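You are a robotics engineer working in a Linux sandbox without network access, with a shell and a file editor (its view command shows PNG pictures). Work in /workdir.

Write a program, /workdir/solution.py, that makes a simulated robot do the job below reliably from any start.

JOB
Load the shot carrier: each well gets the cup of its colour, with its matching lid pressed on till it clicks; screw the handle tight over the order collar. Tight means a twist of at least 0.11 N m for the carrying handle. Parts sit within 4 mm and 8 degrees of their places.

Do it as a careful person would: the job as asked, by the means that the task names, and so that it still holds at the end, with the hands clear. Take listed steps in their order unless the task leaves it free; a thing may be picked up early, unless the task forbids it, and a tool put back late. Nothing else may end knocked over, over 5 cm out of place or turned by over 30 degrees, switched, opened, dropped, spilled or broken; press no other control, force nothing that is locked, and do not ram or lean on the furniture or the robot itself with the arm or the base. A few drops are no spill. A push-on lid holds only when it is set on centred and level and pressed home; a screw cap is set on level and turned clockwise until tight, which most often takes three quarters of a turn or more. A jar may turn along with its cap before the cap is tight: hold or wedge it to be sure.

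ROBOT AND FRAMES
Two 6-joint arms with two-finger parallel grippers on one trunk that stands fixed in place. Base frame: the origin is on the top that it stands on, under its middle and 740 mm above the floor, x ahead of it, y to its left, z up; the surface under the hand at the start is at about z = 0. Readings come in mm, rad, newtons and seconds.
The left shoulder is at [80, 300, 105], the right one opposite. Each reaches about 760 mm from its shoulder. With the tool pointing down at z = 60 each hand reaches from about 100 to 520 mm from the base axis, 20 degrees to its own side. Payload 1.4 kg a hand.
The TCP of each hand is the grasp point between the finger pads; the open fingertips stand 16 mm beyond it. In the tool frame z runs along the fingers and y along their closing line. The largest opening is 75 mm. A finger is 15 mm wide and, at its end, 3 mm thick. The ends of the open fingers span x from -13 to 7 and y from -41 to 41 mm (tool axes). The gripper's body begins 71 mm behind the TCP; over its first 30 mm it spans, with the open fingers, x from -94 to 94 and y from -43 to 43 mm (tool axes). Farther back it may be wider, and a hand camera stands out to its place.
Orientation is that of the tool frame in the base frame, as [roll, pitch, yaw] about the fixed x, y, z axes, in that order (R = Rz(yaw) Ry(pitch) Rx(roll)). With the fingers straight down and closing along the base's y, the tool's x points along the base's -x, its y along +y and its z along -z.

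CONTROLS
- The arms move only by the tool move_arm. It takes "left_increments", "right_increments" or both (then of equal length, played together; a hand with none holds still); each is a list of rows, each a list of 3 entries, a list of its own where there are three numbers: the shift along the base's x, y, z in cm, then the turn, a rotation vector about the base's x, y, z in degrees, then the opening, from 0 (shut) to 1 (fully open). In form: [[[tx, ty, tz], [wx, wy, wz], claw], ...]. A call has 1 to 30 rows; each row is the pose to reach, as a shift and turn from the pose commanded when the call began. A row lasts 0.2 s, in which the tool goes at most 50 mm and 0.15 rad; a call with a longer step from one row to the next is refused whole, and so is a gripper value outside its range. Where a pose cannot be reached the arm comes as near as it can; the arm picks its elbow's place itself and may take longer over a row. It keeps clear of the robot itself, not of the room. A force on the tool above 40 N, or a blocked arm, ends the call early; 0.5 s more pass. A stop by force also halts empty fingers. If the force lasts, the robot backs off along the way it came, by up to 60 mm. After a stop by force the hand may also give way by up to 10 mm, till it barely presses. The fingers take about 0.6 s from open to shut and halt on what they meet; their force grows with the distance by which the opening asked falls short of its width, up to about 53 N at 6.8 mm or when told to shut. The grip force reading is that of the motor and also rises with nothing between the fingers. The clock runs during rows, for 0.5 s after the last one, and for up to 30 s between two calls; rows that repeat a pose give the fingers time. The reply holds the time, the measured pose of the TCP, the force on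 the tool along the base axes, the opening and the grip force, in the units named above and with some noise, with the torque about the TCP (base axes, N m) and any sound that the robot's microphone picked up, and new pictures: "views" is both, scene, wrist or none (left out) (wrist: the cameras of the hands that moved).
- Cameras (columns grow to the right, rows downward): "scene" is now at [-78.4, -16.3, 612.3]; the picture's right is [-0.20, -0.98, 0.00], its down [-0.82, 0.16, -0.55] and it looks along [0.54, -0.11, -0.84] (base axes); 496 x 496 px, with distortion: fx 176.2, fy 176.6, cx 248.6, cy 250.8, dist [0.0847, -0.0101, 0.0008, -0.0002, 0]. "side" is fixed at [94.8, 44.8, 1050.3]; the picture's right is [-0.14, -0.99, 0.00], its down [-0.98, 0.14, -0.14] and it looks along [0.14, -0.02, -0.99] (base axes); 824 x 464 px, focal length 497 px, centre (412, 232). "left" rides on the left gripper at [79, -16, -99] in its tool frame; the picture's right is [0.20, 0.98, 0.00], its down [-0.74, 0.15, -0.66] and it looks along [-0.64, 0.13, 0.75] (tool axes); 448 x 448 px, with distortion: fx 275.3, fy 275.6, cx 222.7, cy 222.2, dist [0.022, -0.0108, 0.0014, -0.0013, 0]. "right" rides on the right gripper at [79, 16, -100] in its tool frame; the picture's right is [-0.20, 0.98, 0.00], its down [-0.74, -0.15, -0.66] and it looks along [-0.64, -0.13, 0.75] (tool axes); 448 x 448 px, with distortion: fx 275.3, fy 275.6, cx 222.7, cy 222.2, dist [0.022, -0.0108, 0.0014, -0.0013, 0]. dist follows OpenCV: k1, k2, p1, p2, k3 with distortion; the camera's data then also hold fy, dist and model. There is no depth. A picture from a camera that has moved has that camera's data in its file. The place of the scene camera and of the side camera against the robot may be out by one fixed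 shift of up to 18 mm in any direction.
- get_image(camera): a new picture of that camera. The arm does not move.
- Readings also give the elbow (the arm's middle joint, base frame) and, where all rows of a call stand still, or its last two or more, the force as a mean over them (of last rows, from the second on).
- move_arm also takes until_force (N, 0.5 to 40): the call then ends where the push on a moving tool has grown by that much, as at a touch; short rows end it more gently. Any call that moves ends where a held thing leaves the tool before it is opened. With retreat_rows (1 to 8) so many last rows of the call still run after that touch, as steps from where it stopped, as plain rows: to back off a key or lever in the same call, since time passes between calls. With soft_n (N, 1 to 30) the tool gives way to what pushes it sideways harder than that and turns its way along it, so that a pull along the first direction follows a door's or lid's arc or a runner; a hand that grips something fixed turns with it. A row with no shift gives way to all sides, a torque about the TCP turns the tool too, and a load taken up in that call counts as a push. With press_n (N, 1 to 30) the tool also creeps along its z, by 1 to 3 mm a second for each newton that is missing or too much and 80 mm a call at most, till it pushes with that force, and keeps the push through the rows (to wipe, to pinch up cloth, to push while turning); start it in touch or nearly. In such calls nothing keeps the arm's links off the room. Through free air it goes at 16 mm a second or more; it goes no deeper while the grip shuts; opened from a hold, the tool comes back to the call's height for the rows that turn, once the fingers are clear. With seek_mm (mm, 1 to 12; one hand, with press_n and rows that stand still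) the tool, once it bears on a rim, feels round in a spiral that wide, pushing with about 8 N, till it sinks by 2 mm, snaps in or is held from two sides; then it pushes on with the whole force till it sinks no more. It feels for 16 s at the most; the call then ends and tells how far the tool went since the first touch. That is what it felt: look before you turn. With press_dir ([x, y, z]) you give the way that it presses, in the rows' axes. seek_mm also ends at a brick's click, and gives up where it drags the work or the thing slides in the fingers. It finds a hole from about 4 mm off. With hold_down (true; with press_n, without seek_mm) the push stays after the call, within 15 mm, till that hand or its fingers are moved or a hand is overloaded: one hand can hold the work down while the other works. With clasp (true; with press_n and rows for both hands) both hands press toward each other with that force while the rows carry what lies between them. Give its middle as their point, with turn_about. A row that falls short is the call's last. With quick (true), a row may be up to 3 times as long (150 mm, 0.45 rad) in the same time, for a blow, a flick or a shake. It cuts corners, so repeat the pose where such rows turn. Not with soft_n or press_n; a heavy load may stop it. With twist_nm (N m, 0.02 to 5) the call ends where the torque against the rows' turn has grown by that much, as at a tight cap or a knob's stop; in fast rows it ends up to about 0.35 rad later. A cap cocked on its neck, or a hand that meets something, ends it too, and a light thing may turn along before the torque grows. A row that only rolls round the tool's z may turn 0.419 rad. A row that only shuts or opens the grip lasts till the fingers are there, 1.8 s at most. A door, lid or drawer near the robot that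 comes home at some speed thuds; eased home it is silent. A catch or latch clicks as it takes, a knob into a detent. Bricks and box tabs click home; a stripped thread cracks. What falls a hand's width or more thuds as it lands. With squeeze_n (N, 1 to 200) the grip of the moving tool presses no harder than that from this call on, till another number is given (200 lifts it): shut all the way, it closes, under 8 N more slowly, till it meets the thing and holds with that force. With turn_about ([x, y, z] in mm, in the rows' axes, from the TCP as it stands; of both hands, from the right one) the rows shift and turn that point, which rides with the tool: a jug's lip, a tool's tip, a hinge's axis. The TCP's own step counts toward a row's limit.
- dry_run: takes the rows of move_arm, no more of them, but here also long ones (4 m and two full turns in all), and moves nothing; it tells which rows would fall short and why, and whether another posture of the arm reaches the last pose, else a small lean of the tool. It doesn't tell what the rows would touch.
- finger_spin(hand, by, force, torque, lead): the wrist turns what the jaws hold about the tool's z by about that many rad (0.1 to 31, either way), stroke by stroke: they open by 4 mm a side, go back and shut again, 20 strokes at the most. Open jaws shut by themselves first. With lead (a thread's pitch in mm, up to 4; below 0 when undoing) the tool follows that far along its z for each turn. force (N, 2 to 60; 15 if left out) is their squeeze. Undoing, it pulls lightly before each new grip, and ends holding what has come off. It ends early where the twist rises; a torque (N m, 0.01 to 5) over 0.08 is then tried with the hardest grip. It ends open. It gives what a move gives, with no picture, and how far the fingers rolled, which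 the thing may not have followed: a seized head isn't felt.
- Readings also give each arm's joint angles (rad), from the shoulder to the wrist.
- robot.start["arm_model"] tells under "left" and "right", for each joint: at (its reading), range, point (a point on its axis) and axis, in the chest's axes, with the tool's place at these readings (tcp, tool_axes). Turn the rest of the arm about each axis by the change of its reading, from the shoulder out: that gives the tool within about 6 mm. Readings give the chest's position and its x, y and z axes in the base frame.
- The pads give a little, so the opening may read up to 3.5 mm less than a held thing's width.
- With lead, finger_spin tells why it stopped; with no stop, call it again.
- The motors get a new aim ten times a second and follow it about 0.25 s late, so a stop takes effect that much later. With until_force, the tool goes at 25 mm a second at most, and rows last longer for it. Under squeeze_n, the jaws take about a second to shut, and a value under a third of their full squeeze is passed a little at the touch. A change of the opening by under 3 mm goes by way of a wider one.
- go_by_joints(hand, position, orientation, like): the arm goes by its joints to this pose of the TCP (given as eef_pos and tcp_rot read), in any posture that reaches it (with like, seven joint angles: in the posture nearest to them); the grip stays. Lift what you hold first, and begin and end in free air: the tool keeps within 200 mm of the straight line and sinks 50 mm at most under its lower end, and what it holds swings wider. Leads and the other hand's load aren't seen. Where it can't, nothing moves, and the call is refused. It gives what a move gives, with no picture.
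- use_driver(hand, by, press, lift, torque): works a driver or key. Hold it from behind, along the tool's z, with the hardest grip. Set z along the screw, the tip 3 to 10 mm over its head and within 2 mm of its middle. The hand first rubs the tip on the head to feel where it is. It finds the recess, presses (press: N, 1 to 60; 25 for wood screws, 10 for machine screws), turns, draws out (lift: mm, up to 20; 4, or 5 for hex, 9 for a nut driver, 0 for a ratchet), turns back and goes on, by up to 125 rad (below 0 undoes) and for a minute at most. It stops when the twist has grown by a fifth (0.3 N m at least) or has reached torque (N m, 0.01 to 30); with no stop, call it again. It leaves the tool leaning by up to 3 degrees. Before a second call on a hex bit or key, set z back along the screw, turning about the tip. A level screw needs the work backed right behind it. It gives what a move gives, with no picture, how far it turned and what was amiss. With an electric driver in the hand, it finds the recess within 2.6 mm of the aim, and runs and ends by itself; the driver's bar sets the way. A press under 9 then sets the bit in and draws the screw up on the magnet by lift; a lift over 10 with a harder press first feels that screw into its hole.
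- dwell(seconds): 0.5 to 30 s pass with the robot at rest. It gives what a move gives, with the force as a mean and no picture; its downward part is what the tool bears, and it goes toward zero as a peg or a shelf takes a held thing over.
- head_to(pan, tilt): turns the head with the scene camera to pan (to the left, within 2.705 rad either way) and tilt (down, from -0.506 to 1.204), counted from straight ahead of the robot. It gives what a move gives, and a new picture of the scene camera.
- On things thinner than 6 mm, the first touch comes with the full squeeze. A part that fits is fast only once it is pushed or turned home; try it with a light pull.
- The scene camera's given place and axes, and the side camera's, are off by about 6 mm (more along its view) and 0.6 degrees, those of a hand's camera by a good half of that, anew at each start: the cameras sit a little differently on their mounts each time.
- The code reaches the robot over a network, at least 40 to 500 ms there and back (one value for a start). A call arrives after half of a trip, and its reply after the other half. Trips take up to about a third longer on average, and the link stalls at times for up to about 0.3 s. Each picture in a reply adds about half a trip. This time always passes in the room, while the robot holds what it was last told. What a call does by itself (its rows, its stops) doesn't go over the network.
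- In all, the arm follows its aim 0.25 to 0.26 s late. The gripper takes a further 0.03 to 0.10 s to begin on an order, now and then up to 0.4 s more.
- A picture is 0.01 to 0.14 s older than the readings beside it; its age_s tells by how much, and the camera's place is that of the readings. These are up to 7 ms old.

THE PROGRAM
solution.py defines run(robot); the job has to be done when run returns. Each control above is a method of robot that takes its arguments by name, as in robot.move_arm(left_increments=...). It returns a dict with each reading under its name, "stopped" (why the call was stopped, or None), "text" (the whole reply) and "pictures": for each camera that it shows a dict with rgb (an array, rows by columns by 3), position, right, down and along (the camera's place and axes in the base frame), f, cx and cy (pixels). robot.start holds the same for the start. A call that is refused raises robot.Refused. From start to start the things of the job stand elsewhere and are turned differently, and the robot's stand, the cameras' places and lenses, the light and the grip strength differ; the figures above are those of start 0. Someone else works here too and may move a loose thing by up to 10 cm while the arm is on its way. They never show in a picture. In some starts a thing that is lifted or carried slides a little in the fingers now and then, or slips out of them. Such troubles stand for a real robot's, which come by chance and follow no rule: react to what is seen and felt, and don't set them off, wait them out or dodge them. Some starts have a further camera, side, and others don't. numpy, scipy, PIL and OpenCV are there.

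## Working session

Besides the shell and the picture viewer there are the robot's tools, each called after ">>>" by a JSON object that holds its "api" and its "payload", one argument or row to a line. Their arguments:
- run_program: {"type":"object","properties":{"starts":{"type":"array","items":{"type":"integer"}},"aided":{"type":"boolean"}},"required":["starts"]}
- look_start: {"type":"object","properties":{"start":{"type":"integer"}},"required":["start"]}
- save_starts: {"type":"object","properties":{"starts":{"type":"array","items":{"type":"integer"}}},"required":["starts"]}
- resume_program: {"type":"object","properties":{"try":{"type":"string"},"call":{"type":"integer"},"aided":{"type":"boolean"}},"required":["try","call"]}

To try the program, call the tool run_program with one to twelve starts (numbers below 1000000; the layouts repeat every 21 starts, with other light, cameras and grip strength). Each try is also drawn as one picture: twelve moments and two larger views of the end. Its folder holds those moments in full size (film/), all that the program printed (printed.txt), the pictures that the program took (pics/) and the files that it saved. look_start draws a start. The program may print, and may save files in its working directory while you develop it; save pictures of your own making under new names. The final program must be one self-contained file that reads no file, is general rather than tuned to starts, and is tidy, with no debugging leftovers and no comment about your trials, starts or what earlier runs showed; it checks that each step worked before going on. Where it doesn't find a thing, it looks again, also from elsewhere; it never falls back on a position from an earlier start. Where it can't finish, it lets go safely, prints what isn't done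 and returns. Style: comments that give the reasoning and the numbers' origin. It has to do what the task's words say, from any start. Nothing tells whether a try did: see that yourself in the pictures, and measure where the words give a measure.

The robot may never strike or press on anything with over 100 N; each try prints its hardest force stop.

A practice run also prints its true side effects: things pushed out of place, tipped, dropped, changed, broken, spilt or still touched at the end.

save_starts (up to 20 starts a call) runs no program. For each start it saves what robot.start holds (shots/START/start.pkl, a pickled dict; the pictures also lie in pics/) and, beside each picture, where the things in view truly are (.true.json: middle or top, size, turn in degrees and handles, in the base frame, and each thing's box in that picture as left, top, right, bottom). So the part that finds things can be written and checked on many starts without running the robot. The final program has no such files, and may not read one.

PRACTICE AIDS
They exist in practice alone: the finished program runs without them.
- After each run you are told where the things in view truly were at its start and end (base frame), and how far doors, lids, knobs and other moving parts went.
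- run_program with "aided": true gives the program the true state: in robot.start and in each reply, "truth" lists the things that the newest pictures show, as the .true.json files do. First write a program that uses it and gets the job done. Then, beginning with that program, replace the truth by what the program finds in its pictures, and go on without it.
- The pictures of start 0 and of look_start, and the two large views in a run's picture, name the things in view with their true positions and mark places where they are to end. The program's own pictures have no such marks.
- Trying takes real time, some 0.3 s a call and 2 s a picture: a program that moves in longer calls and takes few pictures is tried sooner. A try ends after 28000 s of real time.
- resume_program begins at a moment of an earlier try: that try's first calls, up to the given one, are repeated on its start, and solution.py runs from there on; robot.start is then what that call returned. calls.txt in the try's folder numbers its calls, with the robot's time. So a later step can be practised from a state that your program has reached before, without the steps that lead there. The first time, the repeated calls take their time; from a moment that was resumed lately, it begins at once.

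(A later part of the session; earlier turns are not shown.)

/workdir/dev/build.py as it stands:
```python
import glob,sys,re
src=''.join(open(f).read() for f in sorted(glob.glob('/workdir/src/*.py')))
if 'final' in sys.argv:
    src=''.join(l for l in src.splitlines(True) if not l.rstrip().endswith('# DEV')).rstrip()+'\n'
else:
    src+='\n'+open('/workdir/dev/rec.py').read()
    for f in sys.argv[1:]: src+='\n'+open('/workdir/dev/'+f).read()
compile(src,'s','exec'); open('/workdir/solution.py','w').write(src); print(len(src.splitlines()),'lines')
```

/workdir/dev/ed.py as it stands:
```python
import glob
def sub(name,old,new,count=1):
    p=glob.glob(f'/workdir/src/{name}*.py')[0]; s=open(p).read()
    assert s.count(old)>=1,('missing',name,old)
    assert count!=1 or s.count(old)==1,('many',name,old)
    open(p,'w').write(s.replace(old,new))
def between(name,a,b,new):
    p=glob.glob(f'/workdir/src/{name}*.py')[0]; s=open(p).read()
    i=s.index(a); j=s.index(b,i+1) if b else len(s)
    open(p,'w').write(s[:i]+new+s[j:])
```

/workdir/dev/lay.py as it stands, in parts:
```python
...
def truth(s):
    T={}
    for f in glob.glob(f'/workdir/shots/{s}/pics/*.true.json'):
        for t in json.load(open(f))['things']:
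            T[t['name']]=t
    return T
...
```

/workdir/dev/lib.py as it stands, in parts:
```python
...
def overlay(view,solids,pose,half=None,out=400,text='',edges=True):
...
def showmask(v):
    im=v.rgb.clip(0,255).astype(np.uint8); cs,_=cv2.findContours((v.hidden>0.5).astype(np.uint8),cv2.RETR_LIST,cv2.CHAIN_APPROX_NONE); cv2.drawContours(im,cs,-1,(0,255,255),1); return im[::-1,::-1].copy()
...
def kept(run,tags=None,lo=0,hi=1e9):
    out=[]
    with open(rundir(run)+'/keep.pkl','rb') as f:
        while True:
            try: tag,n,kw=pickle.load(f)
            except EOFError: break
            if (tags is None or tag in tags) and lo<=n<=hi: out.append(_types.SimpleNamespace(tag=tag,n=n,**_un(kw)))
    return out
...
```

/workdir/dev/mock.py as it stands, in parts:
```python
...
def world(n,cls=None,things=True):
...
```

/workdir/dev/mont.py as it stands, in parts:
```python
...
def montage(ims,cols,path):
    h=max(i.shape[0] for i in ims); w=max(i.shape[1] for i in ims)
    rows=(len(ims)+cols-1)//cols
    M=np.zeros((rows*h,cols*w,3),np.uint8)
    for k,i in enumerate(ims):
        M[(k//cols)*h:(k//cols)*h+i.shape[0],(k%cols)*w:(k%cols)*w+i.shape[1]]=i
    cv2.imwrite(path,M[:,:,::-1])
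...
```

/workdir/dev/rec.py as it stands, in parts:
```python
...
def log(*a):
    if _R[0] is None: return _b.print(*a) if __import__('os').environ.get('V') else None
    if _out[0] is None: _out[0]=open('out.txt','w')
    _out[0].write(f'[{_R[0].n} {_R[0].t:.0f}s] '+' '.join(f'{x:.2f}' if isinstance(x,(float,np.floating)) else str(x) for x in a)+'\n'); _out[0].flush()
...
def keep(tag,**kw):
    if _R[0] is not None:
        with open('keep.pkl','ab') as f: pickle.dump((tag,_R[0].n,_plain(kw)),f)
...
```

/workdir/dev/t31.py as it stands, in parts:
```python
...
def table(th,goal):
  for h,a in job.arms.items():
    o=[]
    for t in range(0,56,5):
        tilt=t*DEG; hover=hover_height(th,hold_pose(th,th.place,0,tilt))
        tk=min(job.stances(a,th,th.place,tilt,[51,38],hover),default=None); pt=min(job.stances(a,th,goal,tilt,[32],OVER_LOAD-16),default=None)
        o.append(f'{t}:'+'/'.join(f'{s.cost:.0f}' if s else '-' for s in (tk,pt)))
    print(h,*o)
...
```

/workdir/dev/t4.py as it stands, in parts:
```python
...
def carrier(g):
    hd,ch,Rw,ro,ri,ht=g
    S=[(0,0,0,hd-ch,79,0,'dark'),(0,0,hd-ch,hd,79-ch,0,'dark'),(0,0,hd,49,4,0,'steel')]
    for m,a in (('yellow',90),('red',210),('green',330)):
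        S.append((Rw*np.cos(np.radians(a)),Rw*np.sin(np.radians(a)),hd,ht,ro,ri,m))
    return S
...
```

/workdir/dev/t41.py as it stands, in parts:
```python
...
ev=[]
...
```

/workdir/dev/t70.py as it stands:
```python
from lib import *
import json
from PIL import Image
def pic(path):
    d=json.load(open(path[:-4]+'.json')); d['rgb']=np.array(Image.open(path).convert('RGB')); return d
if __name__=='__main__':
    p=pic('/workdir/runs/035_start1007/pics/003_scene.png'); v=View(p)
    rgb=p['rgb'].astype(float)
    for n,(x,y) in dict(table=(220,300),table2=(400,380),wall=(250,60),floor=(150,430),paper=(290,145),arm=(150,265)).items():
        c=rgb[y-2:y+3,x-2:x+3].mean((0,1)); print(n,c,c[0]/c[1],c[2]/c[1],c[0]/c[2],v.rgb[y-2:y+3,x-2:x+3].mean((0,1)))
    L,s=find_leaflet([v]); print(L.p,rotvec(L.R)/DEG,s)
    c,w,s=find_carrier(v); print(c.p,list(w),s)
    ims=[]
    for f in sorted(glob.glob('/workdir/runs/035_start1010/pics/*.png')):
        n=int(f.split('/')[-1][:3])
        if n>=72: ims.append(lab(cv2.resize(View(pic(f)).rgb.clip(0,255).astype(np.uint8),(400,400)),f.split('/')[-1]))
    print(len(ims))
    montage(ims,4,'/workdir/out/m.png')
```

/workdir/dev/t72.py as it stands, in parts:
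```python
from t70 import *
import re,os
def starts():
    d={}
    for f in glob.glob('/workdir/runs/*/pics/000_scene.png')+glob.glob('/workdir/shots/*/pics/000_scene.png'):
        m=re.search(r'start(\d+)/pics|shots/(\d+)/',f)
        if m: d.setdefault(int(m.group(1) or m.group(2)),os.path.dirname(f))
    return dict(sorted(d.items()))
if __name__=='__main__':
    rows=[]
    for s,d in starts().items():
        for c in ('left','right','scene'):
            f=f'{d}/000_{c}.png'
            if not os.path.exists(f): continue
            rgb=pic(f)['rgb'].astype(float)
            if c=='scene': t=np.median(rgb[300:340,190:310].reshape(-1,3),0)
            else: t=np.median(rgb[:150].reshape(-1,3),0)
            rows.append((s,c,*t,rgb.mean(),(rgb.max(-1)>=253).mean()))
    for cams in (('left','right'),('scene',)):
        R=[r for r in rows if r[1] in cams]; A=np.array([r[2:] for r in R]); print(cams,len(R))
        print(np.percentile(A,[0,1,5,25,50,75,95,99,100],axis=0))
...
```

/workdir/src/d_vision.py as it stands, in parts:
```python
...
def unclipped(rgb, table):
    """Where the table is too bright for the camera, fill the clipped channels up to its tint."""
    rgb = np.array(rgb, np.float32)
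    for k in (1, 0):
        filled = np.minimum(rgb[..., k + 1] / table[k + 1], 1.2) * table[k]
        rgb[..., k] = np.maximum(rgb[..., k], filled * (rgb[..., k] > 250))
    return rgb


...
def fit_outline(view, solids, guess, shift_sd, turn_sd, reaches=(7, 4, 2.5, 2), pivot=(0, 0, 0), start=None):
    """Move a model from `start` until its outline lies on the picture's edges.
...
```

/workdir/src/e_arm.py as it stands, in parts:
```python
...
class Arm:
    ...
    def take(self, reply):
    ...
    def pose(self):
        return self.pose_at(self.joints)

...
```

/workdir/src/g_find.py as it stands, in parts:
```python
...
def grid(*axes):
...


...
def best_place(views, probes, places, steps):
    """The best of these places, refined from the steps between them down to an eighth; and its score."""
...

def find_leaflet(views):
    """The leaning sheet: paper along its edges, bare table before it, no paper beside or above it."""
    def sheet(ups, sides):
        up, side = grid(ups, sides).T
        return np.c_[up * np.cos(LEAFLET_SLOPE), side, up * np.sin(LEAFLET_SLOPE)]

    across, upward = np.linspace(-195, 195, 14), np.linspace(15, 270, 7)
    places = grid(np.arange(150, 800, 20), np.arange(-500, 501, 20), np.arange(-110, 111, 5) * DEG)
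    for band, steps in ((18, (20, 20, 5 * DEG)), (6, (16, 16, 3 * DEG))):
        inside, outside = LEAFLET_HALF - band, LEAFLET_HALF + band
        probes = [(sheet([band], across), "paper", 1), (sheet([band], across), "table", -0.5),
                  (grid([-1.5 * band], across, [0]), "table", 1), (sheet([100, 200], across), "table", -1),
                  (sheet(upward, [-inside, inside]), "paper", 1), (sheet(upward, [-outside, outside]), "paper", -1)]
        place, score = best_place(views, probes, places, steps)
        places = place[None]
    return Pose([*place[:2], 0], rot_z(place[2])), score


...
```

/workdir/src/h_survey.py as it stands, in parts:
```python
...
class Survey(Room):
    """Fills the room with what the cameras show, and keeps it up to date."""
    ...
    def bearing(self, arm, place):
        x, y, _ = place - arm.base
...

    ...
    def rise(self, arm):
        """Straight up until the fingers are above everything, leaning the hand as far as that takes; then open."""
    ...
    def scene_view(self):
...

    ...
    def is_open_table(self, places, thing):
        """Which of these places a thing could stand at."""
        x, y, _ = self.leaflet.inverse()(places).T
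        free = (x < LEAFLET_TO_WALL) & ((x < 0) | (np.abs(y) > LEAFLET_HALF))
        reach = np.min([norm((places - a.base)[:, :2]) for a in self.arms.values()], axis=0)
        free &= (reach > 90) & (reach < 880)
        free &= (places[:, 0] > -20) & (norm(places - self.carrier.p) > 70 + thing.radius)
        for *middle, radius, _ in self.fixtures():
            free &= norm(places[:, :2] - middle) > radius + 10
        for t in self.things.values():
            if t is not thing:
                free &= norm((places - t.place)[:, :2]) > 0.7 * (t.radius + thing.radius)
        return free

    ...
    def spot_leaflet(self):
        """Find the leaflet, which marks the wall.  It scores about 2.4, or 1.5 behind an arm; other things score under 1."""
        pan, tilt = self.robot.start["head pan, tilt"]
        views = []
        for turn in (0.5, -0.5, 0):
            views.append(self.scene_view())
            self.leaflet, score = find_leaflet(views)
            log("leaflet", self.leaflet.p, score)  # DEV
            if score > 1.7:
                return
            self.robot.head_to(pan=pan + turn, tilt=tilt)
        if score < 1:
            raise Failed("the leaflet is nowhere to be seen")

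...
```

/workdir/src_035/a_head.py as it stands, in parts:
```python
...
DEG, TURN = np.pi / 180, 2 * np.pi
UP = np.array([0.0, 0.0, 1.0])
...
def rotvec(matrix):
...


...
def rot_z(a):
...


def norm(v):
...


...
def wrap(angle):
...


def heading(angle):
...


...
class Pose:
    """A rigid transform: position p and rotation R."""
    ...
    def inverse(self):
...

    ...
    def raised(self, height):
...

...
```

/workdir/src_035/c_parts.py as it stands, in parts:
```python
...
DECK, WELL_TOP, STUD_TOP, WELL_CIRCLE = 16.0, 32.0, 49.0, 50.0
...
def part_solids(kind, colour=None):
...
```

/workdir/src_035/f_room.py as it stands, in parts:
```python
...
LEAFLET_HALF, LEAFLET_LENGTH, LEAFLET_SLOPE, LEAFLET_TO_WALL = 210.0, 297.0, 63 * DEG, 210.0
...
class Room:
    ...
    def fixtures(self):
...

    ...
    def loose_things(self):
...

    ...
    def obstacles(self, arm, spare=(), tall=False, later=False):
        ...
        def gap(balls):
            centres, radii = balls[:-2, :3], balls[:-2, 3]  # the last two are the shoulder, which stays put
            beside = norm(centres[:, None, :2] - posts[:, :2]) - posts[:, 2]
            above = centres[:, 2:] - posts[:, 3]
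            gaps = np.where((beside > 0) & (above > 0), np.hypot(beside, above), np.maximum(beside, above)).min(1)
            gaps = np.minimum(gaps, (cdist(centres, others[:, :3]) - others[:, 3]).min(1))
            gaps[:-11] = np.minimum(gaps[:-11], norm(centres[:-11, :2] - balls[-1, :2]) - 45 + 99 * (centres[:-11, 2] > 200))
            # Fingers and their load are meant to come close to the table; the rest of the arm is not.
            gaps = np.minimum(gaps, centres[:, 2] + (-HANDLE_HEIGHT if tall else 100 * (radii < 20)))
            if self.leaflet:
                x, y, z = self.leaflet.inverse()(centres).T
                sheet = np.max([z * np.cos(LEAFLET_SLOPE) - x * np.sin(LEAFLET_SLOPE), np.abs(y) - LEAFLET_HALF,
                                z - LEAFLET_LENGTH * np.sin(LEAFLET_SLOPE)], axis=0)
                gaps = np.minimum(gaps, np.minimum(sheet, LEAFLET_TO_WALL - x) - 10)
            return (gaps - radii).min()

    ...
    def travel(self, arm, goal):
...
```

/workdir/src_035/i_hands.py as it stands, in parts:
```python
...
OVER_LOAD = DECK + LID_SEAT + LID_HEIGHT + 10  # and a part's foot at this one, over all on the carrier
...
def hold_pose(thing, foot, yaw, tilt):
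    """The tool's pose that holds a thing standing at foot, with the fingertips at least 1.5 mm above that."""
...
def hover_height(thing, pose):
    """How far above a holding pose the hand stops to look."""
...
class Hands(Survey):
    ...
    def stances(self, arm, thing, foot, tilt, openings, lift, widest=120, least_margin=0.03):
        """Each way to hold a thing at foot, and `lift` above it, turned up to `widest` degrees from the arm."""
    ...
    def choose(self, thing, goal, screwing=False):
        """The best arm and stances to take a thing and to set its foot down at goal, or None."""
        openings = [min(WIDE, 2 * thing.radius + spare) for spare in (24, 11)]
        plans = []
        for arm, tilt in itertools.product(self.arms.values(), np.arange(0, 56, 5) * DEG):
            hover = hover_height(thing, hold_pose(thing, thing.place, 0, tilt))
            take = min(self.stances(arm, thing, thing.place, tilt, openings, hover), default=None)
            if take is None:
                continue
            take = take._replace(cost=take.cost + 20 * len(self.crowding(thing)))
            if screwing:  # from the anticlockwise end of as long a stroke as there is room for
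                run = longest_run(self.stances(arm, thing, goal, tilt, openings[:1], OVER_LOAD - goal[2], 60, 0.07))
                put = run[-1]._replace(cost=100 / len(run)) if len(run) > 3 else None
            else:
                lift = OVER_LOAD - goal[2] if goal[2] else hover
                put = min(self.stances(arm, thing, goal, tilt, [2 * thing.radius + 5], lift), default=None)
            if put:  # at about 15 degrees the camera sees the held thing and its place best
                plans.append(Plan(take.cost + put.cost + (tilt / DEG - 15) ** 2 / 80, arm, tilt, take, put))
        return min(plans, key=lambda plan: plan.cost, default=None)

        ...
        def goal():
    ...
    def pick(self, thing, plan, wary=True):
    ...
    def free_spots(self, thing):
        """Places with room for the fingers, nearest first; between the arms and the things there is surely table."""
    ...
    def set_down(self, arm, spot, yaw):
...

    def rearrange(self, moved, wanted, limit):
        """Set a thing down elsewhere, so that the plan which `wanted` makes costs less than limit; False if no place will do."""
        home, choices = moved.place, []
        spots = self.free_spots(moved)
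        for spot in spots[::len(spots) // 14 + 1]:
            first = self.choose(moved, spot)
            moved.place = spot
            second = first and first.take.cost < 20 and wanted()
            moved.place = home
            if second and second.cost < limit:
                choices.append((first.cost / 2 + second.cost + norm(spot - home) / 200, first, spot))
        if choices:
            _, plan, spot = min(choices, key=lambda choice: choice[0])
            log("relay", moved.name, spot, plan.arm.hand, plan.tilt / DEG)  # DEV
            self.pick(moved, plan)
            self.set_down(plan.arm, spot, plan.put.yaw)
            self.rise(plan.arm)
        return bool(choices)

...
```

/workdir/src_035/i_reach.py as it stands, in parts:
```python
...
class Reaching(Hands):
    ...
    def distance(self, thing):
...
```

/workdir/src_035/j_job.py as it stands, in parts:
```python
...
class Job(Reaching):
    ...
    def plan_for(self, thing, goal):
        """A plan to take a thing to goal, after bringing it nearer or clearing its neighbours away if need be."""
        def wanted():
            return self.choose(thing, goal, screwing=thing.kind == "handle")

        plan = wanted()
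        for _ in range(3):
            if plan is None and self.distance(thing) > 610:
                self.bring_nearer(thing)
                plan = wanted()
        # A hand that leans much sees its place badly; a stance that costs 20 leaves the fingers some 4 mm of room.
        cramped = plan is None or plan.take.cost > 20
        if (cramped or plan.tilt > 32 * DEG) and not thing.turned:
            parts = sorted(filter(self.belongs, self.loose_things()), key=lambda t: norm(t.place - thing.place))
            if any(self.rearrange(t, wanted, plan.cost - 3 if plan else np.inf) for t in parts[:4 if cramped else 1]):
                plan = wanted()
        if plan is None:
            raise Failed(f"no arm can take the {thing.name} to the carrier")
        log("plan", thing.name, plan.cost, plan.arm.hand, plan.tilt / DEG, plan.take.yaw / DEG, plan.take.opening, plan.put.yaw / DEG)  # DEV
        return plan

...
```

```bash
cd /workdir/dev; cat > t80.py <<'EOF'
from t41 import *
import multiprocessing as mp, copy
W={}
def case(n,k):
    if n not in W: W[n]=world(n,Job); W[n].robot.start=None
    job=copy.deepcopy(W[n]); rng=np.random.default_rng(1000*n+k)
    seats=list(job.seats().items()); i=k%8
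    for name,seat in seats[:i]: th=job.things[name]; th.seat=seat; th.place=job.carrier(seat)
    name,seat=seats[i]; th=job.things[name]; seat=seat+4*UP*(name=='handle'); home=th.place
    for _ in range(200):
        p=home+rng.uniform(40,100)*heading(rng.uniform(0,TURN)); x,y,_=job.leaflet.inverse()(p)
        gaps={t.name:norm((t.place-p)[:2])-t.radius for t in job.loose_things() if t is not th}
        gaps['carrier']=norm(p-job.carrier.p)-79; gaps['wall']=LEAFLET_TO_WALL-20-x
        gaps['leaflet']=np.hypot(max(-x,0),max(abs(y)-LEAFLET_HALF,0)); gaps['fixture']=min(norm(p[:2]-f[:2])-f[2] for f in job.fixtures())
        near=min(gaps,key=gaps.get)
        if gaps[near]>th.radius+8 and p[0]>30: break
    th.place=p
    return job,th,seat,f'{n} {k} {name} {p[:2].round()} d{job.distance(th):.0f} {near} {gaps[near]-th.radius:.0f}'
def one(nk):
    job,th,seat,text=case(*nk); ev.clear(); t=time.time()
    try:
        p=job.plan_for(th,job.carrier(seat)); a=p.arm; ev.append(f'{a.hand[0]}{p.tilt/DEG:.0f}/{p.take.cost:.0f}')
        job.pick(th,p); goal=Pose(job.carrier(seat),rot_z(p.put.yaw))*a.grip.inverse(); job.travel(a,goal.raised(OVER_LOAD-seat[2]-3))
    except Failed as e: ev.append('FAIL '+str(e))
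    return text+' | '+' '.join(ev)+' %.0fs'%(time.time()-t)
if __name__=='__main__':
    cases=[(n,k) for k in range(int(sys.argv[1])) for n in range(21)] if sys.argv[1].isdigit() else [tuple(map(int,l.split()[:2])) for l in open(sys.argv[1]) if 'FAIL' in l]
    with mp.Pool(2) as P:
        for r in P.imap_unordered(one,cases): print(r,flush=True)
EOF
time OMP_NUM_THREADS=1 timeout 570 python3 t80.py 32 > ../out/t80.txt; wc -l ../out/t80.txt; grep FAIL ../out/t80.txt | sort -n | cut -c1-170
```

```text
500 ../out/t80.txt
13 4 green lid [ 152. -319.] d94 fixture 21 | FAIL no arm can take the green lid to the carrier 41s
19 1 green cup [161. 324.] d104 fixture 34 | FAIL no arm can take the green cup to the carrier 42s
20 20 red lid [ 147. -272.] d92 fixture 19 | FAIL no arm can take the red lid to the carrier 34s
20 4 red lid [ 156. -312.] d97 fixture 24 | FAIL no arm can take the red lid to the carrier 33s
20 9 green cup [160. 313.] d101 fixture 31 | FAIL no arm can take the green cup to the carrier 35s
real	9m30.019s
user	0m0.736s
sys	0m0.101s
```

```bash
cd /workdir/dev; cat > t81.py <<'EOF'
from t72 import *
import multiprocessing as mp, time
def sheet(ups, sides):
    up, side = grid(ups, sides).T
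    return np.c_[up * np.cos(LEAFLET_SLOPE), side, up * np.sin(LEAFLET_SLOPE)]
def probes(band):
    across, upward = np.linspace(-195, 195, 14), np.linspace(15, 270, 7)
    inside, outside = LEAFLET_HALF - band, LEAFLET_HALF + band
    return [(sheet([band], across), "paper", 1), (sheet([band], across), "table", -0.5),
                  (grid([-1.5 * band], across, [0]), "table", 1), (sheet([100, 200], across), "table", -1),
                  (sheet(upward, [-inside, inside]), "paper", 1), (sheet(upward, [-outside, outside]), "paper", -1)]
def one(d):
    run=d[14:17]+':'+d.split('start')[1]; s=int(d.split('start')[1])
    K=kept(run,['survey'])
    if not K: return None
    job,views=K[0].job,K[0].views; T=truth(s%21); l,c=T['leaflet'],T['shot carrier']
    C=Pose(c['centre'][:2]+[0],rot_z(c['yaw']*DEG)); a=np.arctan2(*(job.carrier.R@C.R.T)[1::-1,0]); a=wrap(12*a)/12
    ly=np.radians(l['yaw']+90); L=Pose(job.carrier.p,rot_z(a))*Pose(np.r_[l['centre'][:2],0]-96.5*heading(ly)-C.p,rot_z(ly))
    def err(pl): return [*L.inverse()([*pl[:2],0])[:2],wrap(pl[2]-rotvec(L.R)[2])/DEG]
    p0=np.r_[job.leaflet.p[:2],rotvec(job.leaflet.R)[2]]; t=time.time()
    p1,s1=best_place(views[:-1],probes(6),p0[None],(16,16,3*DEG))
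    p2,s2=best_place(views[:-1],probes(3),p1[None],(8,8,2*DEG))
    p3,s3=best_place(views,probes(4),p0[None],(24,24,4*DEG))
    return [s,s%21,*err(p0),*err(p1),*err(p2),*err(p3),s3,time.time()-t]
if __name__=='__main__':
    D=[d for d in sorted(glob.glob('/workdir/runs/0[34]*_start*')) if os.path.exists(d+'/keep.pkl') and d[14:17] in('033','034','045')]
    with mp.Pool(2) as P: A=np.array([r for r in P.map(one,D) if r])
    np.set_printoptions(precision=1); print(A); print(np.median(A,0)); print(1.48*np.median(abs(A-np.median(A,0)),0))
EOF
time OMP_NUM_THREADS=1 python3 t81.py
```

```text
[[ 132.     6.     6.2    2.1    0.8    2.2    1.9    0.     6.2    1.6   -0.8    4.7    2.    -0.3    2.3    0.4]
 [ 133.     7.     6.7  -10.5   -1.8    3.8   -3.5    0.7    5.8   -1.     0.3    5.3   -3.     0.5    2.2    0.3]
 [ 134.     8.    10.9    1.1    0.1    2.5   -0.8   -0.4    3.     2.    -0.8    4.4    2.8   -0.6    2.3    0.4]
 [ 135.     9.    11.6    0.4    1.1    3.6    5.3   -0.8    6.1    6.3    0.6    5.6    6.3   -0.9    2.     0.4]
 [ 136.    10.     5.6   -5.5   -0.7    0.6   -5.3    0.6    3.2   -2.4   -0.3    2.6   -3.9    0.1    2.4    0.4]
 [ 137.    11.    11.1    5.9    1.1    4.     1.7   -0.7    6.5    2.    -0.6    4.7    1.7   -0.9    1.9    0.5]
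 [ 138.    12.     5.5    8.7    0.8    0.8   -3.5    1.4    3.7   -0.4    0.2    2.6    1.1    0.1    2.3    0.4]
 [ 139.    13.     6.    -1.    -0.1    3.2    2.2    0.1    4.    -0.4    0.4    3.1    0.7    0.1    2.4    0.4]
 [ 140.    14.     6.7    0.5   -2.2    2.7   -0.4   -0.1    4.6   -1.4    0.1    3.7    0.6   -0.2    2.2    0.4]
 [ 141.    15.     8.9    2.5   -0.1    0.9    0.3    0.5    4.5   -1.1    0.9    3.    -2.2    1.2    2.4    0.4]
 [ 142.    16.     3.7   -1.5    0.6    0.7    0.5   -0.6    3.7   -2.5   -0.3    2.2   -1.5   -0.2    2.5    0.4]
 [ 190.     1.    27.6   -4.8   -7.4   12.6    1.3   -5.4   10.1    4.8   -3.5    6.5  -22.7   -3.7    1.1    0.4]
 [ 143.    17.     3.1    8.4    1.8    2.2    3.4    0.8    3.2    1.4    0.4    3.2    2.4    0.5    2.1    0.4]
 [ 144.    18.     3.1   -5.6   -1.2    0.8   -0.2   -0.6    4.4    0.3   -0.8    3.9    0.4   -0.9    2.4    0.4]
 [ 145.    19.     5.5    2.7    0.1    1.5    0.7   -0.1    3.    -0.3    0.1    2.5   -0.3    0.4    2.5    0.4]
 [ 146.    20.    11.     5.7    0.     1.9   -5.2    1.1    3.5   -1.2    0.3    3.5   -1.7    0.5    2.     0.4]
 [ 147.     0.     6.4    0.    -0.4    0.3    2.9   -0.2    2.9   -0.5    0.1    1.9   -0.1    0.1    2.5    0.4]
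 [ 149.     2.     7.2   -2.7   -2.4    2.4    0.6   -0.5    4.2   -2.    -0.5    2.7   -2.4   -0.4    2.4    0.4]
 [ 153.     6.     5.3    4.3   -1.     2.4    0.2    0.3    3.9    0.3   -0.1    4.    -0.2    0.3    2.4    0.4]
 [ 155.     8.     8.7    0.5    1.1    1.6    0.2   -0.3    3.6    2.4   -0.4    4.3    2.4   -0.2    2.2    0.4]
 [ 157.    10.     3.2   -3.6   -0.9    0.2   -4.5    0.4    2.7   -1.6   -0.4    1.7   -2.1   -0.4    2.5    0.4]
 [ 190.     1.    27.4   -4.8   -7.4   13.4   -5.7   -4.8    9.9    1.8   -2.9    7.8   -9.2   -3.7    1.1    0.3]
 [ 211.     1.    12.1    7.     1.8    1.2    1.7    0.9    4.2    2.3    1.3    4.7    2.3    1.6    2.     0.3]
 [ 232.     1.     8.2   -2.3    0.3    2.2   -0.1    1.6    3.9    5.3    1.2    2.3    0.9    1.5    1.9    0.3]
 [1007.    20.     4.6    3.     1.8    3.6   -1.     0.1    3.6   -1.5    0.1    3.1   -1.5    0.1    2.     0.4]
 [1010.     2.     7.1    5.2   -0.9    3.1    3.3   -1.1    2.     0.8   -0.7    2.5    0.8   -0.9    1.1    0.4]
 [2002.     7.     8.1  -13.1   -2.2    3.3   -2.     0.2    5.8   -0.6   -0.2    5.3    0.4    0.     2.2    0.4]
 [2009.    14.     6.4    3.    -2.9    2.5    4.2   -0.7    4.2   -1.4    0.2    3.3    0.2   -0.2    2.2    0.4]
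 [2035.    19.     8.2   -1.6    0.6    1.2   -0.3    0.4    2.2   -0.8    0.4    2.2   -1.3    0.4    2.5    0.4]
 [2048.    11.    15.2    7.5    0.     2.4    3.3   -0.6    6.7    1.9   -0.6    3.5    2.2   -0.5    1.8    0.4]
 [2055.    18.     5.9  -15.    -3.5    0.     0.    -0.7    4.7    0.9   -0.8    3.6    0.5   -0.8    2.3    0.4]
 [2071.    13.    16.2  -10.4    0.6    1.4   -0.2    0.3    4.4    0.8    0.3    2.9   -1.2    0.6    2.4    0.4]
 [2110.    10.     6.     1.2   -0.1    0.    -4.8    0.5    2.5   -2.3   -0.3    1.5   -0.3   -0.6    2.3    0.4]
 [2113.    13.     8.6    8.1    1.8    1.5    2.1   -0.3    4.5   -0.4    0.6    4.    -0.9    0.8    2.4    0.4]
 [2127.     6.     3.4    3.5    0.3    1.5    2.4   -0.3    5.1    0.6   -0.1    3.4    3.5   -0.3    2.3    0.4]
 [2134.    13.     9.     1.1    0.6    3.1    3.3   -0.7    3.9   -0.8    0.6    2.9   -0.2    0.4    2.6    0.4]]
[154.   10.5   6.9   0.8   0.    2.2   0.2  -0.1   4.1  -0.3   0.    3.4   0.1  -0.1   2.3   0.4]
[30.3  6.7  2.5  5.2  1.3  1.4  2.6  0.8  1.2  1.7  0.6  1.2  2.4  0.7  0.2  0. ]
real	0m11.457s
user	0m16.995s
sys	0m2.761s
```

```bash
cd /workdir/dev; cat > e3.py <<'EOF'
from ed import *
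sub('g_','''def find_leaflet(views):
    """The leaning sheet: paper along its edges, bare table before it, no paper beside or above it."""''','''def find_leaflet(views, near=None):
    """The leaning sheet: paper along its edges, bare table before it, no paper beside it.  Near a known pose, more finely."""''')
sub('g_','''    for band, steps in ((18, (20, 20, 5 * DEG)), (6, (16, 16, 3 * DEG))):
''','''    stages = [(18, (20, 20, 5 * DEG)), (6, (16, 16, 3 * DEG))]
    if near:
        places, stages = np.r_[near.p[:2], rotvec(near.R)[2]][None], [stages[1], (3, (8, 8, 2 * DEG))]
    for band, steps in stages:
''')
sub('h_','''        views.append(self.scene_view())
        wanted =''','''        self.leaflet, _ = find_leaflet(views, self.leaflet)
        views.append(self.scene_view())
        wanted =''')
EOF
python3 e3.py; cat > t82.py <<'EOF'
from t80 import *
k=kept('45:2071',['survey'])[0]; s=kept('45:2071',['seek'])[-1]; job=s.job
job.leaflet,_=find_leaflet(k.views[:-1],k.job.leaflet); th=job.things['collar']; print(job.leaflet.inverse()(th.place))
for a in job.arms.values(): a.parked=k.job.arms[a.hand].parked
for dy in (0,4,8,12):
    h=th.place; th.place=h+[0,dy,0]; p=job.choose(th,job.carrier(DECK*UP)); th.place=h; print(dy,p and (p.cost,p.tilt/DEG,p.take))
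for n,kk in [(13,4),(19,1),(20,20),(20,4),(20,9)]:
    job,th,seat,text=case(n,kk); print(text)
    for arm in job.arms.values():
        for tilt in range(-40,31,10):
            t=tilt*DEG; hv=hover_height(th,hold_pose(th,th.place,0,t)); S=job.stances(arm,th,th.place,t,[min(75,2*th.radius+24),2*th.radius+11],hv)
            if S: print('   ',arm.hand,tilt,len(S),'%.1f'%min(S).cost,round((min(S).yaw-job.bearing(arm,th.place))/DEG))
EOF
python3 t82.py
```

```text
[  21.78 -240.54    0.  ]
0 (np.float64(57.94648930202577), np.float64(40.0), Stance(cost=np.float64(28.59955812636242), yaw=np.float64(1.1407162836893523), opening=38.0))
4 None
8 None
12 None
13 4 green lid [ 152. -319.] d94 fixture 21
    right -40 16 9.7 -20
    right -30 3 13.7 -30
    right -20 1 53.1 -40
19 1 green cup [161. 324.] d104 fixture 34
    left -40 12 15.5 10
    left -30 6 18.8 30
    left -20 3 23.5 40
    left -10 3 18.9 40
    left 0 2 20.5 40
20 20 red lid [ 147. -272.] d92 fixture 19
    right -40 14 9.8 -10
    right -30 2 18.6 -30
20 4 red lid [ 156. -312.] d97 fixture 24
    right -40 20 9.8 -20
    right -30 6 10.1 -30
    right -20 2 19.4 -40
20 9 green cup [160. 313.] d101 fixture 31
    left -40 11 10.7 10
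    left -30 1 43.1 30
    left -10 1 29.7 40
```

```bash
cd /workdir/dev; cat > e4.py <<'EOF'
from ed import *
sub('f_','''                gaps = np.minimum(gaps, np.minimum(sheet, LEAFLET_TO_WALL - x) - 10)
''','''                gaps = np.minimum(gaps, np.minimum(sheet + 7 * (radii < 20), LEAFLET_TO_WALL - x) - 10)
''')
sub('f_','''            # Fingers and their load are meant to come close to the table; the rest of the arm is not.
''','''            # Fingers and their load may come close to the table and the leaflet; the rest of the arm may not.
''')
sub('i_h','''        for arm, tilt in itertools.product(self.arms.values(), np.arange(0, 56, 5) * DEG):
''','''        # Next to an arm's own foot the fingers have to point backward, which will do for a place on the table.
        for arm, tilt in itertools.product(self.arms.values(), np.arange(0 if goal[2] else -40, 56, 5) * DEG):
''')
EOF
python3 e4.py; python3 t82.py | head -5;  OMP_NUM_THREADS=1 timeout 570 python3 t80.py ../out/t80.txt; cat > t83.py <<'EOF'
from t72 import *
K=kept('45:1010',['seek']); ims=[]
for k in K:
    if k.name=='collar':
        P=Pose([414,-259,0])
        for v in k.views:
            f=fit_outline(v,part_solids('collar'),P,(8,8,2),0); print(f.share,f.count,f.pose.p); ims.append(overlay(v,part_solids('collar'),f.pose,half=40,out=330,edges=False))
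        break
k=K[0]
for v in k.views:
    f=fit_outline(v,part_solids('lid','red'),Pose([256,-353,0]),(8,8,2),0); print(f.share,f.count,f.pose.p); ims.append(cv2.resize(showmask(v),(330,330)))
montage(ims,3,'/workdir/out/m4.png')
EOF
python3 t83.py
```

```text
[  21.78 -240.54    0.  ]
0 (np.float64(43.042013449699375), np.float64(40.0), Stance(cost=np.float64(13.695082274036025), yaw=np.float64(1.1407162836893523), opening=51.0))
4 (np.float64(48.4140866792151), np.float64(40.0), Stance(cost=np.float64(19.06715550355175), yaw=np.float64(1.1481872362022554), opening=38.0))
8 (np.float64(64.31304969960831), np.float64(40.0), Stance(cost=np.float64(34.96611852394496), yaw=np.float64(1.1556468940386477), opening=38.0))
12 None
13 4 green lid [ 152. -319.] d94 fixture 21 | RELAY green lid[ 270. -330.] r15/5 15s
19 1 green cup [161. 324.] d104 fixture 34 | RELAY green cup[300. 240.] l20/5 16s
20 4 red lid [ 156. -312.] d97 fixture 24 | RELAY red lid[ 180. -210.] r15/6 16s
20 20 red lid [ 147. -272.] d92 fixture 19 | RELAY red lid[ 180. -180.] r15/5 17s
20 9 green cup [160. 313.] d101 fixture 31 | FAIL no arm can take the green cup to the carrier 46s
0.2 18 [ 417.24 -255.14   -1.21]
0.34782608695652173 32 [ 417.22 -258.49   -0.86]
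0.4835164835164835 44 [ 416.41 -260.24    0.3 ]
0.7307692307692307 57 [ 254.66 -352.02    4.24]
1.0 78 [ 255.56 -351.47    2.26]
0.41025641025641024 32 [ 258.29 -352.5    -6.41]
```

View /workdir/out/m4.png

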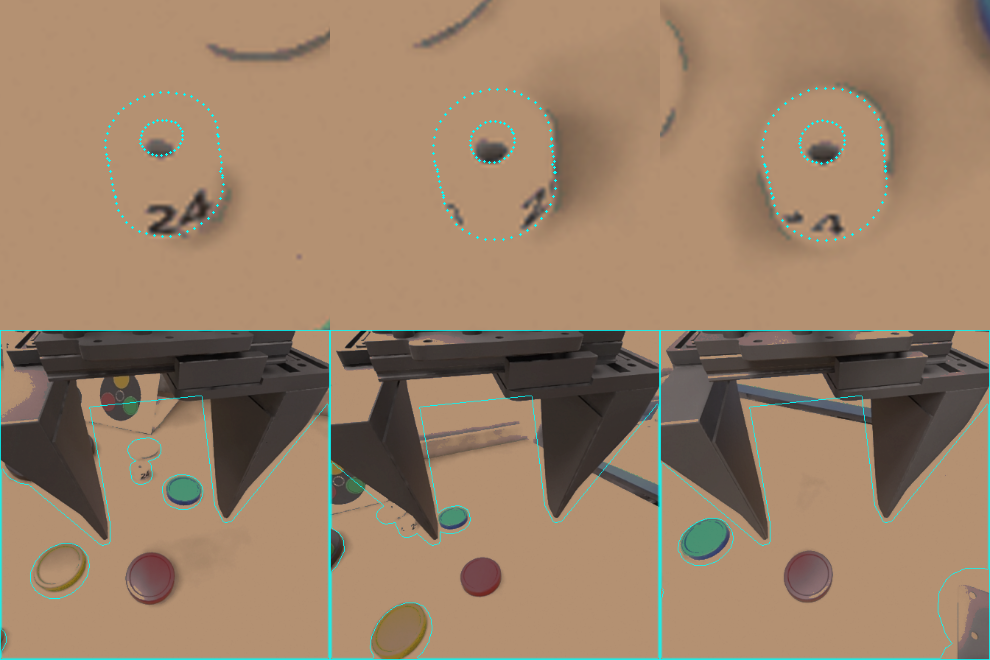

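```bash
cd /workdir/dev; cat > e5.py <<'EOF'
from ed import *
sub('d_','''filled * (rgb[..., k] > 250))''','''filled * (rgb[..., :k + 1] > 250).all(-1))''')
sub('h_','''(reach > 90)''','''(reach > 105 - thing.radius)''') if 0 else None
EOF
python3 e5.py; cat > x9.py <<'EOF'
_seek=Survey.seek
def seek(self,thing):
    try: _seek(self,thing)
    except Failed as e:
        log('seek failed',e)
        if thing.name not in self.things: raise
Survey.seek=seek
_look=Survey.look_round
def look_round(job):
    _look(job)
    if max(a.table[0] for a in job.arms.values())>300: return
    for name,hand,d in (('red lid','right',(98,-12)),('green cup','left',(103,20))):
        th=job.things[name]; spot=job.arms[hand].base*[1,1,0]+[*d,0]; plan=job.choose(th,spot); log('TEST',name,plan and (plan.tilt/DEG,plan.take,plan.put))
        if plan:
            job.pick(th,plan); job.set_down(plan.arm,spot,plan.put.yaw); job.rise(plan.arm)
            th.place=th.place+[60,30,0]
Survey.look_round=look_round
EOF
python3 build.py x9.py; cat > t84.py <<'EOF'
from t80 import *
for n in (20,19,0,13):
  job=world(n,Job)
  for name,hand,d in (('red lid','right',(98,-12)),('green cup','left',(103,20))):
        th=job.things[name]; spot=job.arms[hand].base*[1,1,0]+[*d,0]; plan=job.choose(th,spot); print(n,name,plan and (plan.tilt/DEG,plan.take.cost,plan.put.cost))
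job,th,seat,text=case(20,9); print(text)
sp=job.free_spots(th)
for spot in sp[::len(sp)//14+1]:
    f=job.choose(th,spot); print(spot,f and (f.tilt/DEG,f.take.cost))
print(len(sp),sp[:8])
EOF
python3 t84.py
```

```text
1985 lines
20 red lid (np.float64(-10.0), 5.197530864197531, np.float64(16.82580725559067))
20 green cup (np.float64(-5.0), np.float64(5.683259664946855), np.float64(12.80232472433794))
19 red lid (np.float64(-10.0), np.float64(5.809149900712335), np.float64(16.82580725559067))
19 green cup (np.float64(-5.0), 5.790123456790123, np.float64(12.80232472433794))
0 red lid (np.float64(-20.0), np.float64(12.810572699541812), np.float64(16.190064788548806))
0 green cup (np.float64(-5.0), 5.0, np.float64(12.80232472433794))
13 red lid (np.float64(-10.0), 5.0, np.float64(16.82580725559067))
13 green cup None
20 9 green cup [160. 313.] d101 fixture 31
[150. 300.   0.] None
[240. 300.   0.] (np.float64(-5.0), np.float64(21.47924289270115))
[270. 270.   0.] (np.float64(-5.0), np.float64(21.47924289270115))
[270. 210.   0.] (np.float64(-5.0), np.float64(21.47924289270115))
[300. 210.   0.] (np.float64(-5.0), np.float64(21.47924289270115))
[300. 150.   0.] (np.float64(-5.0), np.float64(21.47924289270115))
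[270.  90.   0.] (np.float64(-5.0), np.float64(21.47924289270115))
[270.  60.   0.] (np.float64(-5.0), np.float64(21.47924289270115))
[390. 120.   0.] (np.float64(-5.0), np.float64(21.47924289270115))
[420.  90.   0.] (np.float64(-5.0), np.float64(21.47924289270115))
[150. -60.   0.] (np.float64(-5.0), np.float64(21.47924289270115))
[450.  30.   0.] (np.float64(-5.0), np.float64(21.47924289270115))
[ 150. -150.    0.] (np.float64(-5.0), np.float64(21.47924289270115))
102 [[150. 300.   0.]
 [180. 300.   0.]
 [150. 270.   0.]
 [180. 270.   0.]
 [210. 300.   0.]
 [210. 270.   0.]
 [150. 240.   0.]
 [180. 240.   0.]]
```

```bash
cd /workdir/dev; cat > e6.py <<'EOF'
from ed import *
sub('i_h','''    def rearrange(self, moved, wanted, limit):
        """Set a thing down elsewhere, so that the plan which `wanted` makes costs less than limit; False if no place will do."""
''','''    def rearrange(self, moved, tightest, wanted, limit):
        """Set a thing down elsewhere, so that the plan which `wanted` makes costs less than limit.

        False if no place will do, or if taking the thing would cost more than `tightest`.
        """
''')
sub('i_h','first.take.cost < 20 and','first.take.cost < tightest and')
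sub('j_','''            if any(self.rearrange(t, wanted, plan.cost - 3 if plan else np.inf) for t in parts[:4 if cramped else 1]):
''','''            if any(self.rearrange(t, tightest, wanted, plan.cost - 3 if plan else np.inf)
                   for tightest in ((20,) if plan else (20, 50)) for t in parts[:4 if cramped else 1]):
''')
sub('h_','''(reach > 90)''','''(reach > (90 if thing.kind == "handle" else 70))''')
sub('h_','''& (reach < 880)
''','''& (reach < 880)  # an arm's foot is as black as the knob
''')
EOF
python3 e6.py; sed -i 's/(98,-12)/(89 if job.carrier.p[0]<380 else 95,-12)/' x9.py;  python3 build.py x9.py
```

```text
1989 lines
```

>>> {"api": "run_program", "payload": {
  "starts": [1010,2015,2014],
  "aided": true
}}

```text
start 1010: the program ran to its end; ended at 1102 s after 428 calls; force stops 0; side effects: none; picture: runs/046_start1010/film.png
truly, at the start (base frame, mm): shot carrier middle [402.0, -62.0, 25.0], turned -76.0 degrees; green shot cup middle [183.0, -126.0, 26.0], turned 92.0 degrees; yellow shot cup middle [398.0, 135.0, 26.0], turned 12.0 degrees; red shot cup middle [336.0, 215.0, 26.0], turned -108.0 degrees; order collar middle [413.0, -248.0, 10.0], turned -150.0 degrees; green shot lid middle [274.0, 133.0, 6.0], turned -95.0 degrees; yellow shot lid middle [226.0, -233.0, 6.0], turned -86.0 degrees; red shot lid middle [254.0, -338.0, 6.0], turned 111.0 degrees; carrying handle middle [143.0, -219.0, 52.0], turned -147.0 degrees; blue shot cup middle [420.0, 230.0, 26.0], turned -90.0 degrees; blue shot lid middle [400.0, -330.0, 6.0], turned -90.0 degrees; leaflet middle [630.0, 2.0, 133.0], turned -89.0 degrees
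truly, at the end (base frame, mm): shot carrier middle [402.0, -62.0, 25.0], turned -76.0 degrees; green shot cup middle [183.0, -126.0, 26.0], turned 92.0 degrees; yellow shot cup middle [398.0, 135.0, 26.0], turned 12.0 degrees; red shot cup middle [336.0, 215.0, 26.0], turned -108.0 degrees; order collar middle [383.0, -172.0, 10.0], turned -152.0 degrees; green shot lid middle [274.0, 133.0, 6.0], turned -95.0 degrees; yellow shot lid middle [226.0, -233.0, 6.0], turned -86.0 degrees; red shot lid middle [254.0, -338.0, 6.0], turned 111.0 degrees; carrying handle middle [143.0, -219.0, 52.0], turned -147.0 degrees; blue shot lid middle [400.0, -330.0, 6.0], turned -90.0 degrees; blue shot cup middle [420.0, 230.0, 26.0], turned -90.0 degrees
truly, parts that move: white pizza box lid flap turns from 90 (shut) to 0 (open) degrees: 0 at the start, 0 to 0 on the way, 0 at the end
Stopped: the collar is not where it was.  Not loaded: collar, yellow cup, red cup, green cup, yellow lid, red lid, green lid, handle.

start 2015: the program ran to its end; ended at 1213 s after 510 calls; force stops 0; side effects: none; picture: runs/046_start2015/film.png
truly, at the start (base frame, mm): shot carrier middle [340.0, -49.0, 25.0], turned 162.0 degrees; green shot cup middle [206.0, 273.0, 26.0], turned -6.0 degrees; yellow shot cup middle [377.0, 224.0, 26.0], turned -19.0 degrees; red shot cup middle [506.0, -78.0, 26.0], turned 17.0 degrees; order collar middle [182.0, 29.0, 10.0], turned 170.0 degrees; green shot lid middle [495.0, -194.0, 6.0], turned -157.0 degrees; yellow shot lid middle [319.0, -212.0, 6.0], turned -6.0 degrees; red shot lid middle [206.0, -251.0, 6.0], turned 119.0 degrees; carrying handle middle [488.0, 216.0, 52.0], turned -138.0 degrees;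 blue shot cup middle [420.0, 330.0, 26.0], turned -90.0 degrees; blue shot lid middle [400.0, -230.0, 6.0], turned -90.0 degrees; leaflet middle [659.0, 60.0, 133.0], turned -90.0 degrees
truly, at the end (base frame, mm): shot carrier middle [340.0, -48.0, 25.0], turned 159.0 degrees; green shot cup middle [308.0, -10.0, 42.0], turned -143.0 degrees; yellow shot cup middle [321.0, -95.0, 42.0], turned -65.0 degrees; red shot cup middle [390.0, -41.0, 42.0], turned -5.0 degrees; order collar middle [340.0, -48.0, 26.0], turned 163.0 degrees; green shot lid middle [308.0, -10.0, 66.0], turned -176.0 degrees; yellow shot lid middle [321.0, -95.0, 66.0], turned 10.0 degrees; red shot lid middle [390.0, -41.0, 66.0], turned 130.0 degrees; carrying handle middle [340.0, -48.0, 88.0], turned -158.0 degrees; blue shot cup middle [420.0, 330.0, 26.0], turned -90.0 degrees; blue shot lid middle [400.0, -230.0, 6.0], turned -90.0 degrees
The carrier is loaded and its handle is tight.

start 2014: the program ran to its end; ended at 239 s after 96 calls; force stops 0; side effects: none; picture: runs/046_start2014/film.png
truly, at the start (base frame, mm): shot carrier middle [417.0, -34.0, 25.0], turned -121.0 degrees; green shot cup middle [203.0, 267.0, 26.0], turned -63.0 degrees; yellow shot cup middle [305.0, 368.0, 26.0], turned 69.0 degrees; red shot cup middle [495.0, 173.0, 26.0], turned 69.0 degrees; order collar middle [517.0, -206.0, 10.0], turned -76.0 degrees; green shot lid middle [188.0, 125.0, 6.0], turned 39.0 degrees; yellow shot lid middle [275.0, -227.0, 6.0], turned 151.0 degrees; red shot lid middle [246.0, -17.0, 6.0], turned -86.0 degrees; carrying handle middle [484.0, -328.0, 52.0], turned -114.0 degrees; blue shot cup middle [420.0, 330.0, 26.0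], turned -90.0 degrees; blue shot lid middle [400.0, -230.0, 6.0], turned -90.0 degrees; leaflet middle [655.0, 80.0, 133.0], turned -89.0 degrees
truly, at the end (base frame, mm): shot carrier middle [417.0, -34.0, 25.0], turned -121.0 degrees; green shot cup middle [203.0, 267.0, 26.0], turned -63.0 degrees; yellow shot cup middle [305.0, 368.0, 26.0], turned 69.0 degrees; red shot cup middle [495.0, 173.0, 26.0], turned 69.0 degrees; order collar middle [517.0, -206.0, 10.0], turned -76.0 degrees; green shot lid middle [188.0, 125.0, 6.0], turned 39.0 degrees; yellow shot lid middle [275.0, -227.0, 6.0], turned 151.0 degrees; red shot lid middle [211.0, -300.0, 6.0], turned -173.0 degrees; carrying handle middle [484.0, -328.0, 52.0], turned -114.0 degrees; blue shot cup middle [420.0, 330.0, 26.0], turned -90.0 degrees; blue shot lid middle [400.0, -230.0, 6.0], turned -90.0 degrees
Stopped: the right arm did not get there: row 22 (row 22: the arm would meet the robot's body; short by 6.0 mm and 0.017 rad).  Not loaded: collar, yellow cup, red cup, green cup, yellow lid, red lid, green lid, handle.
```

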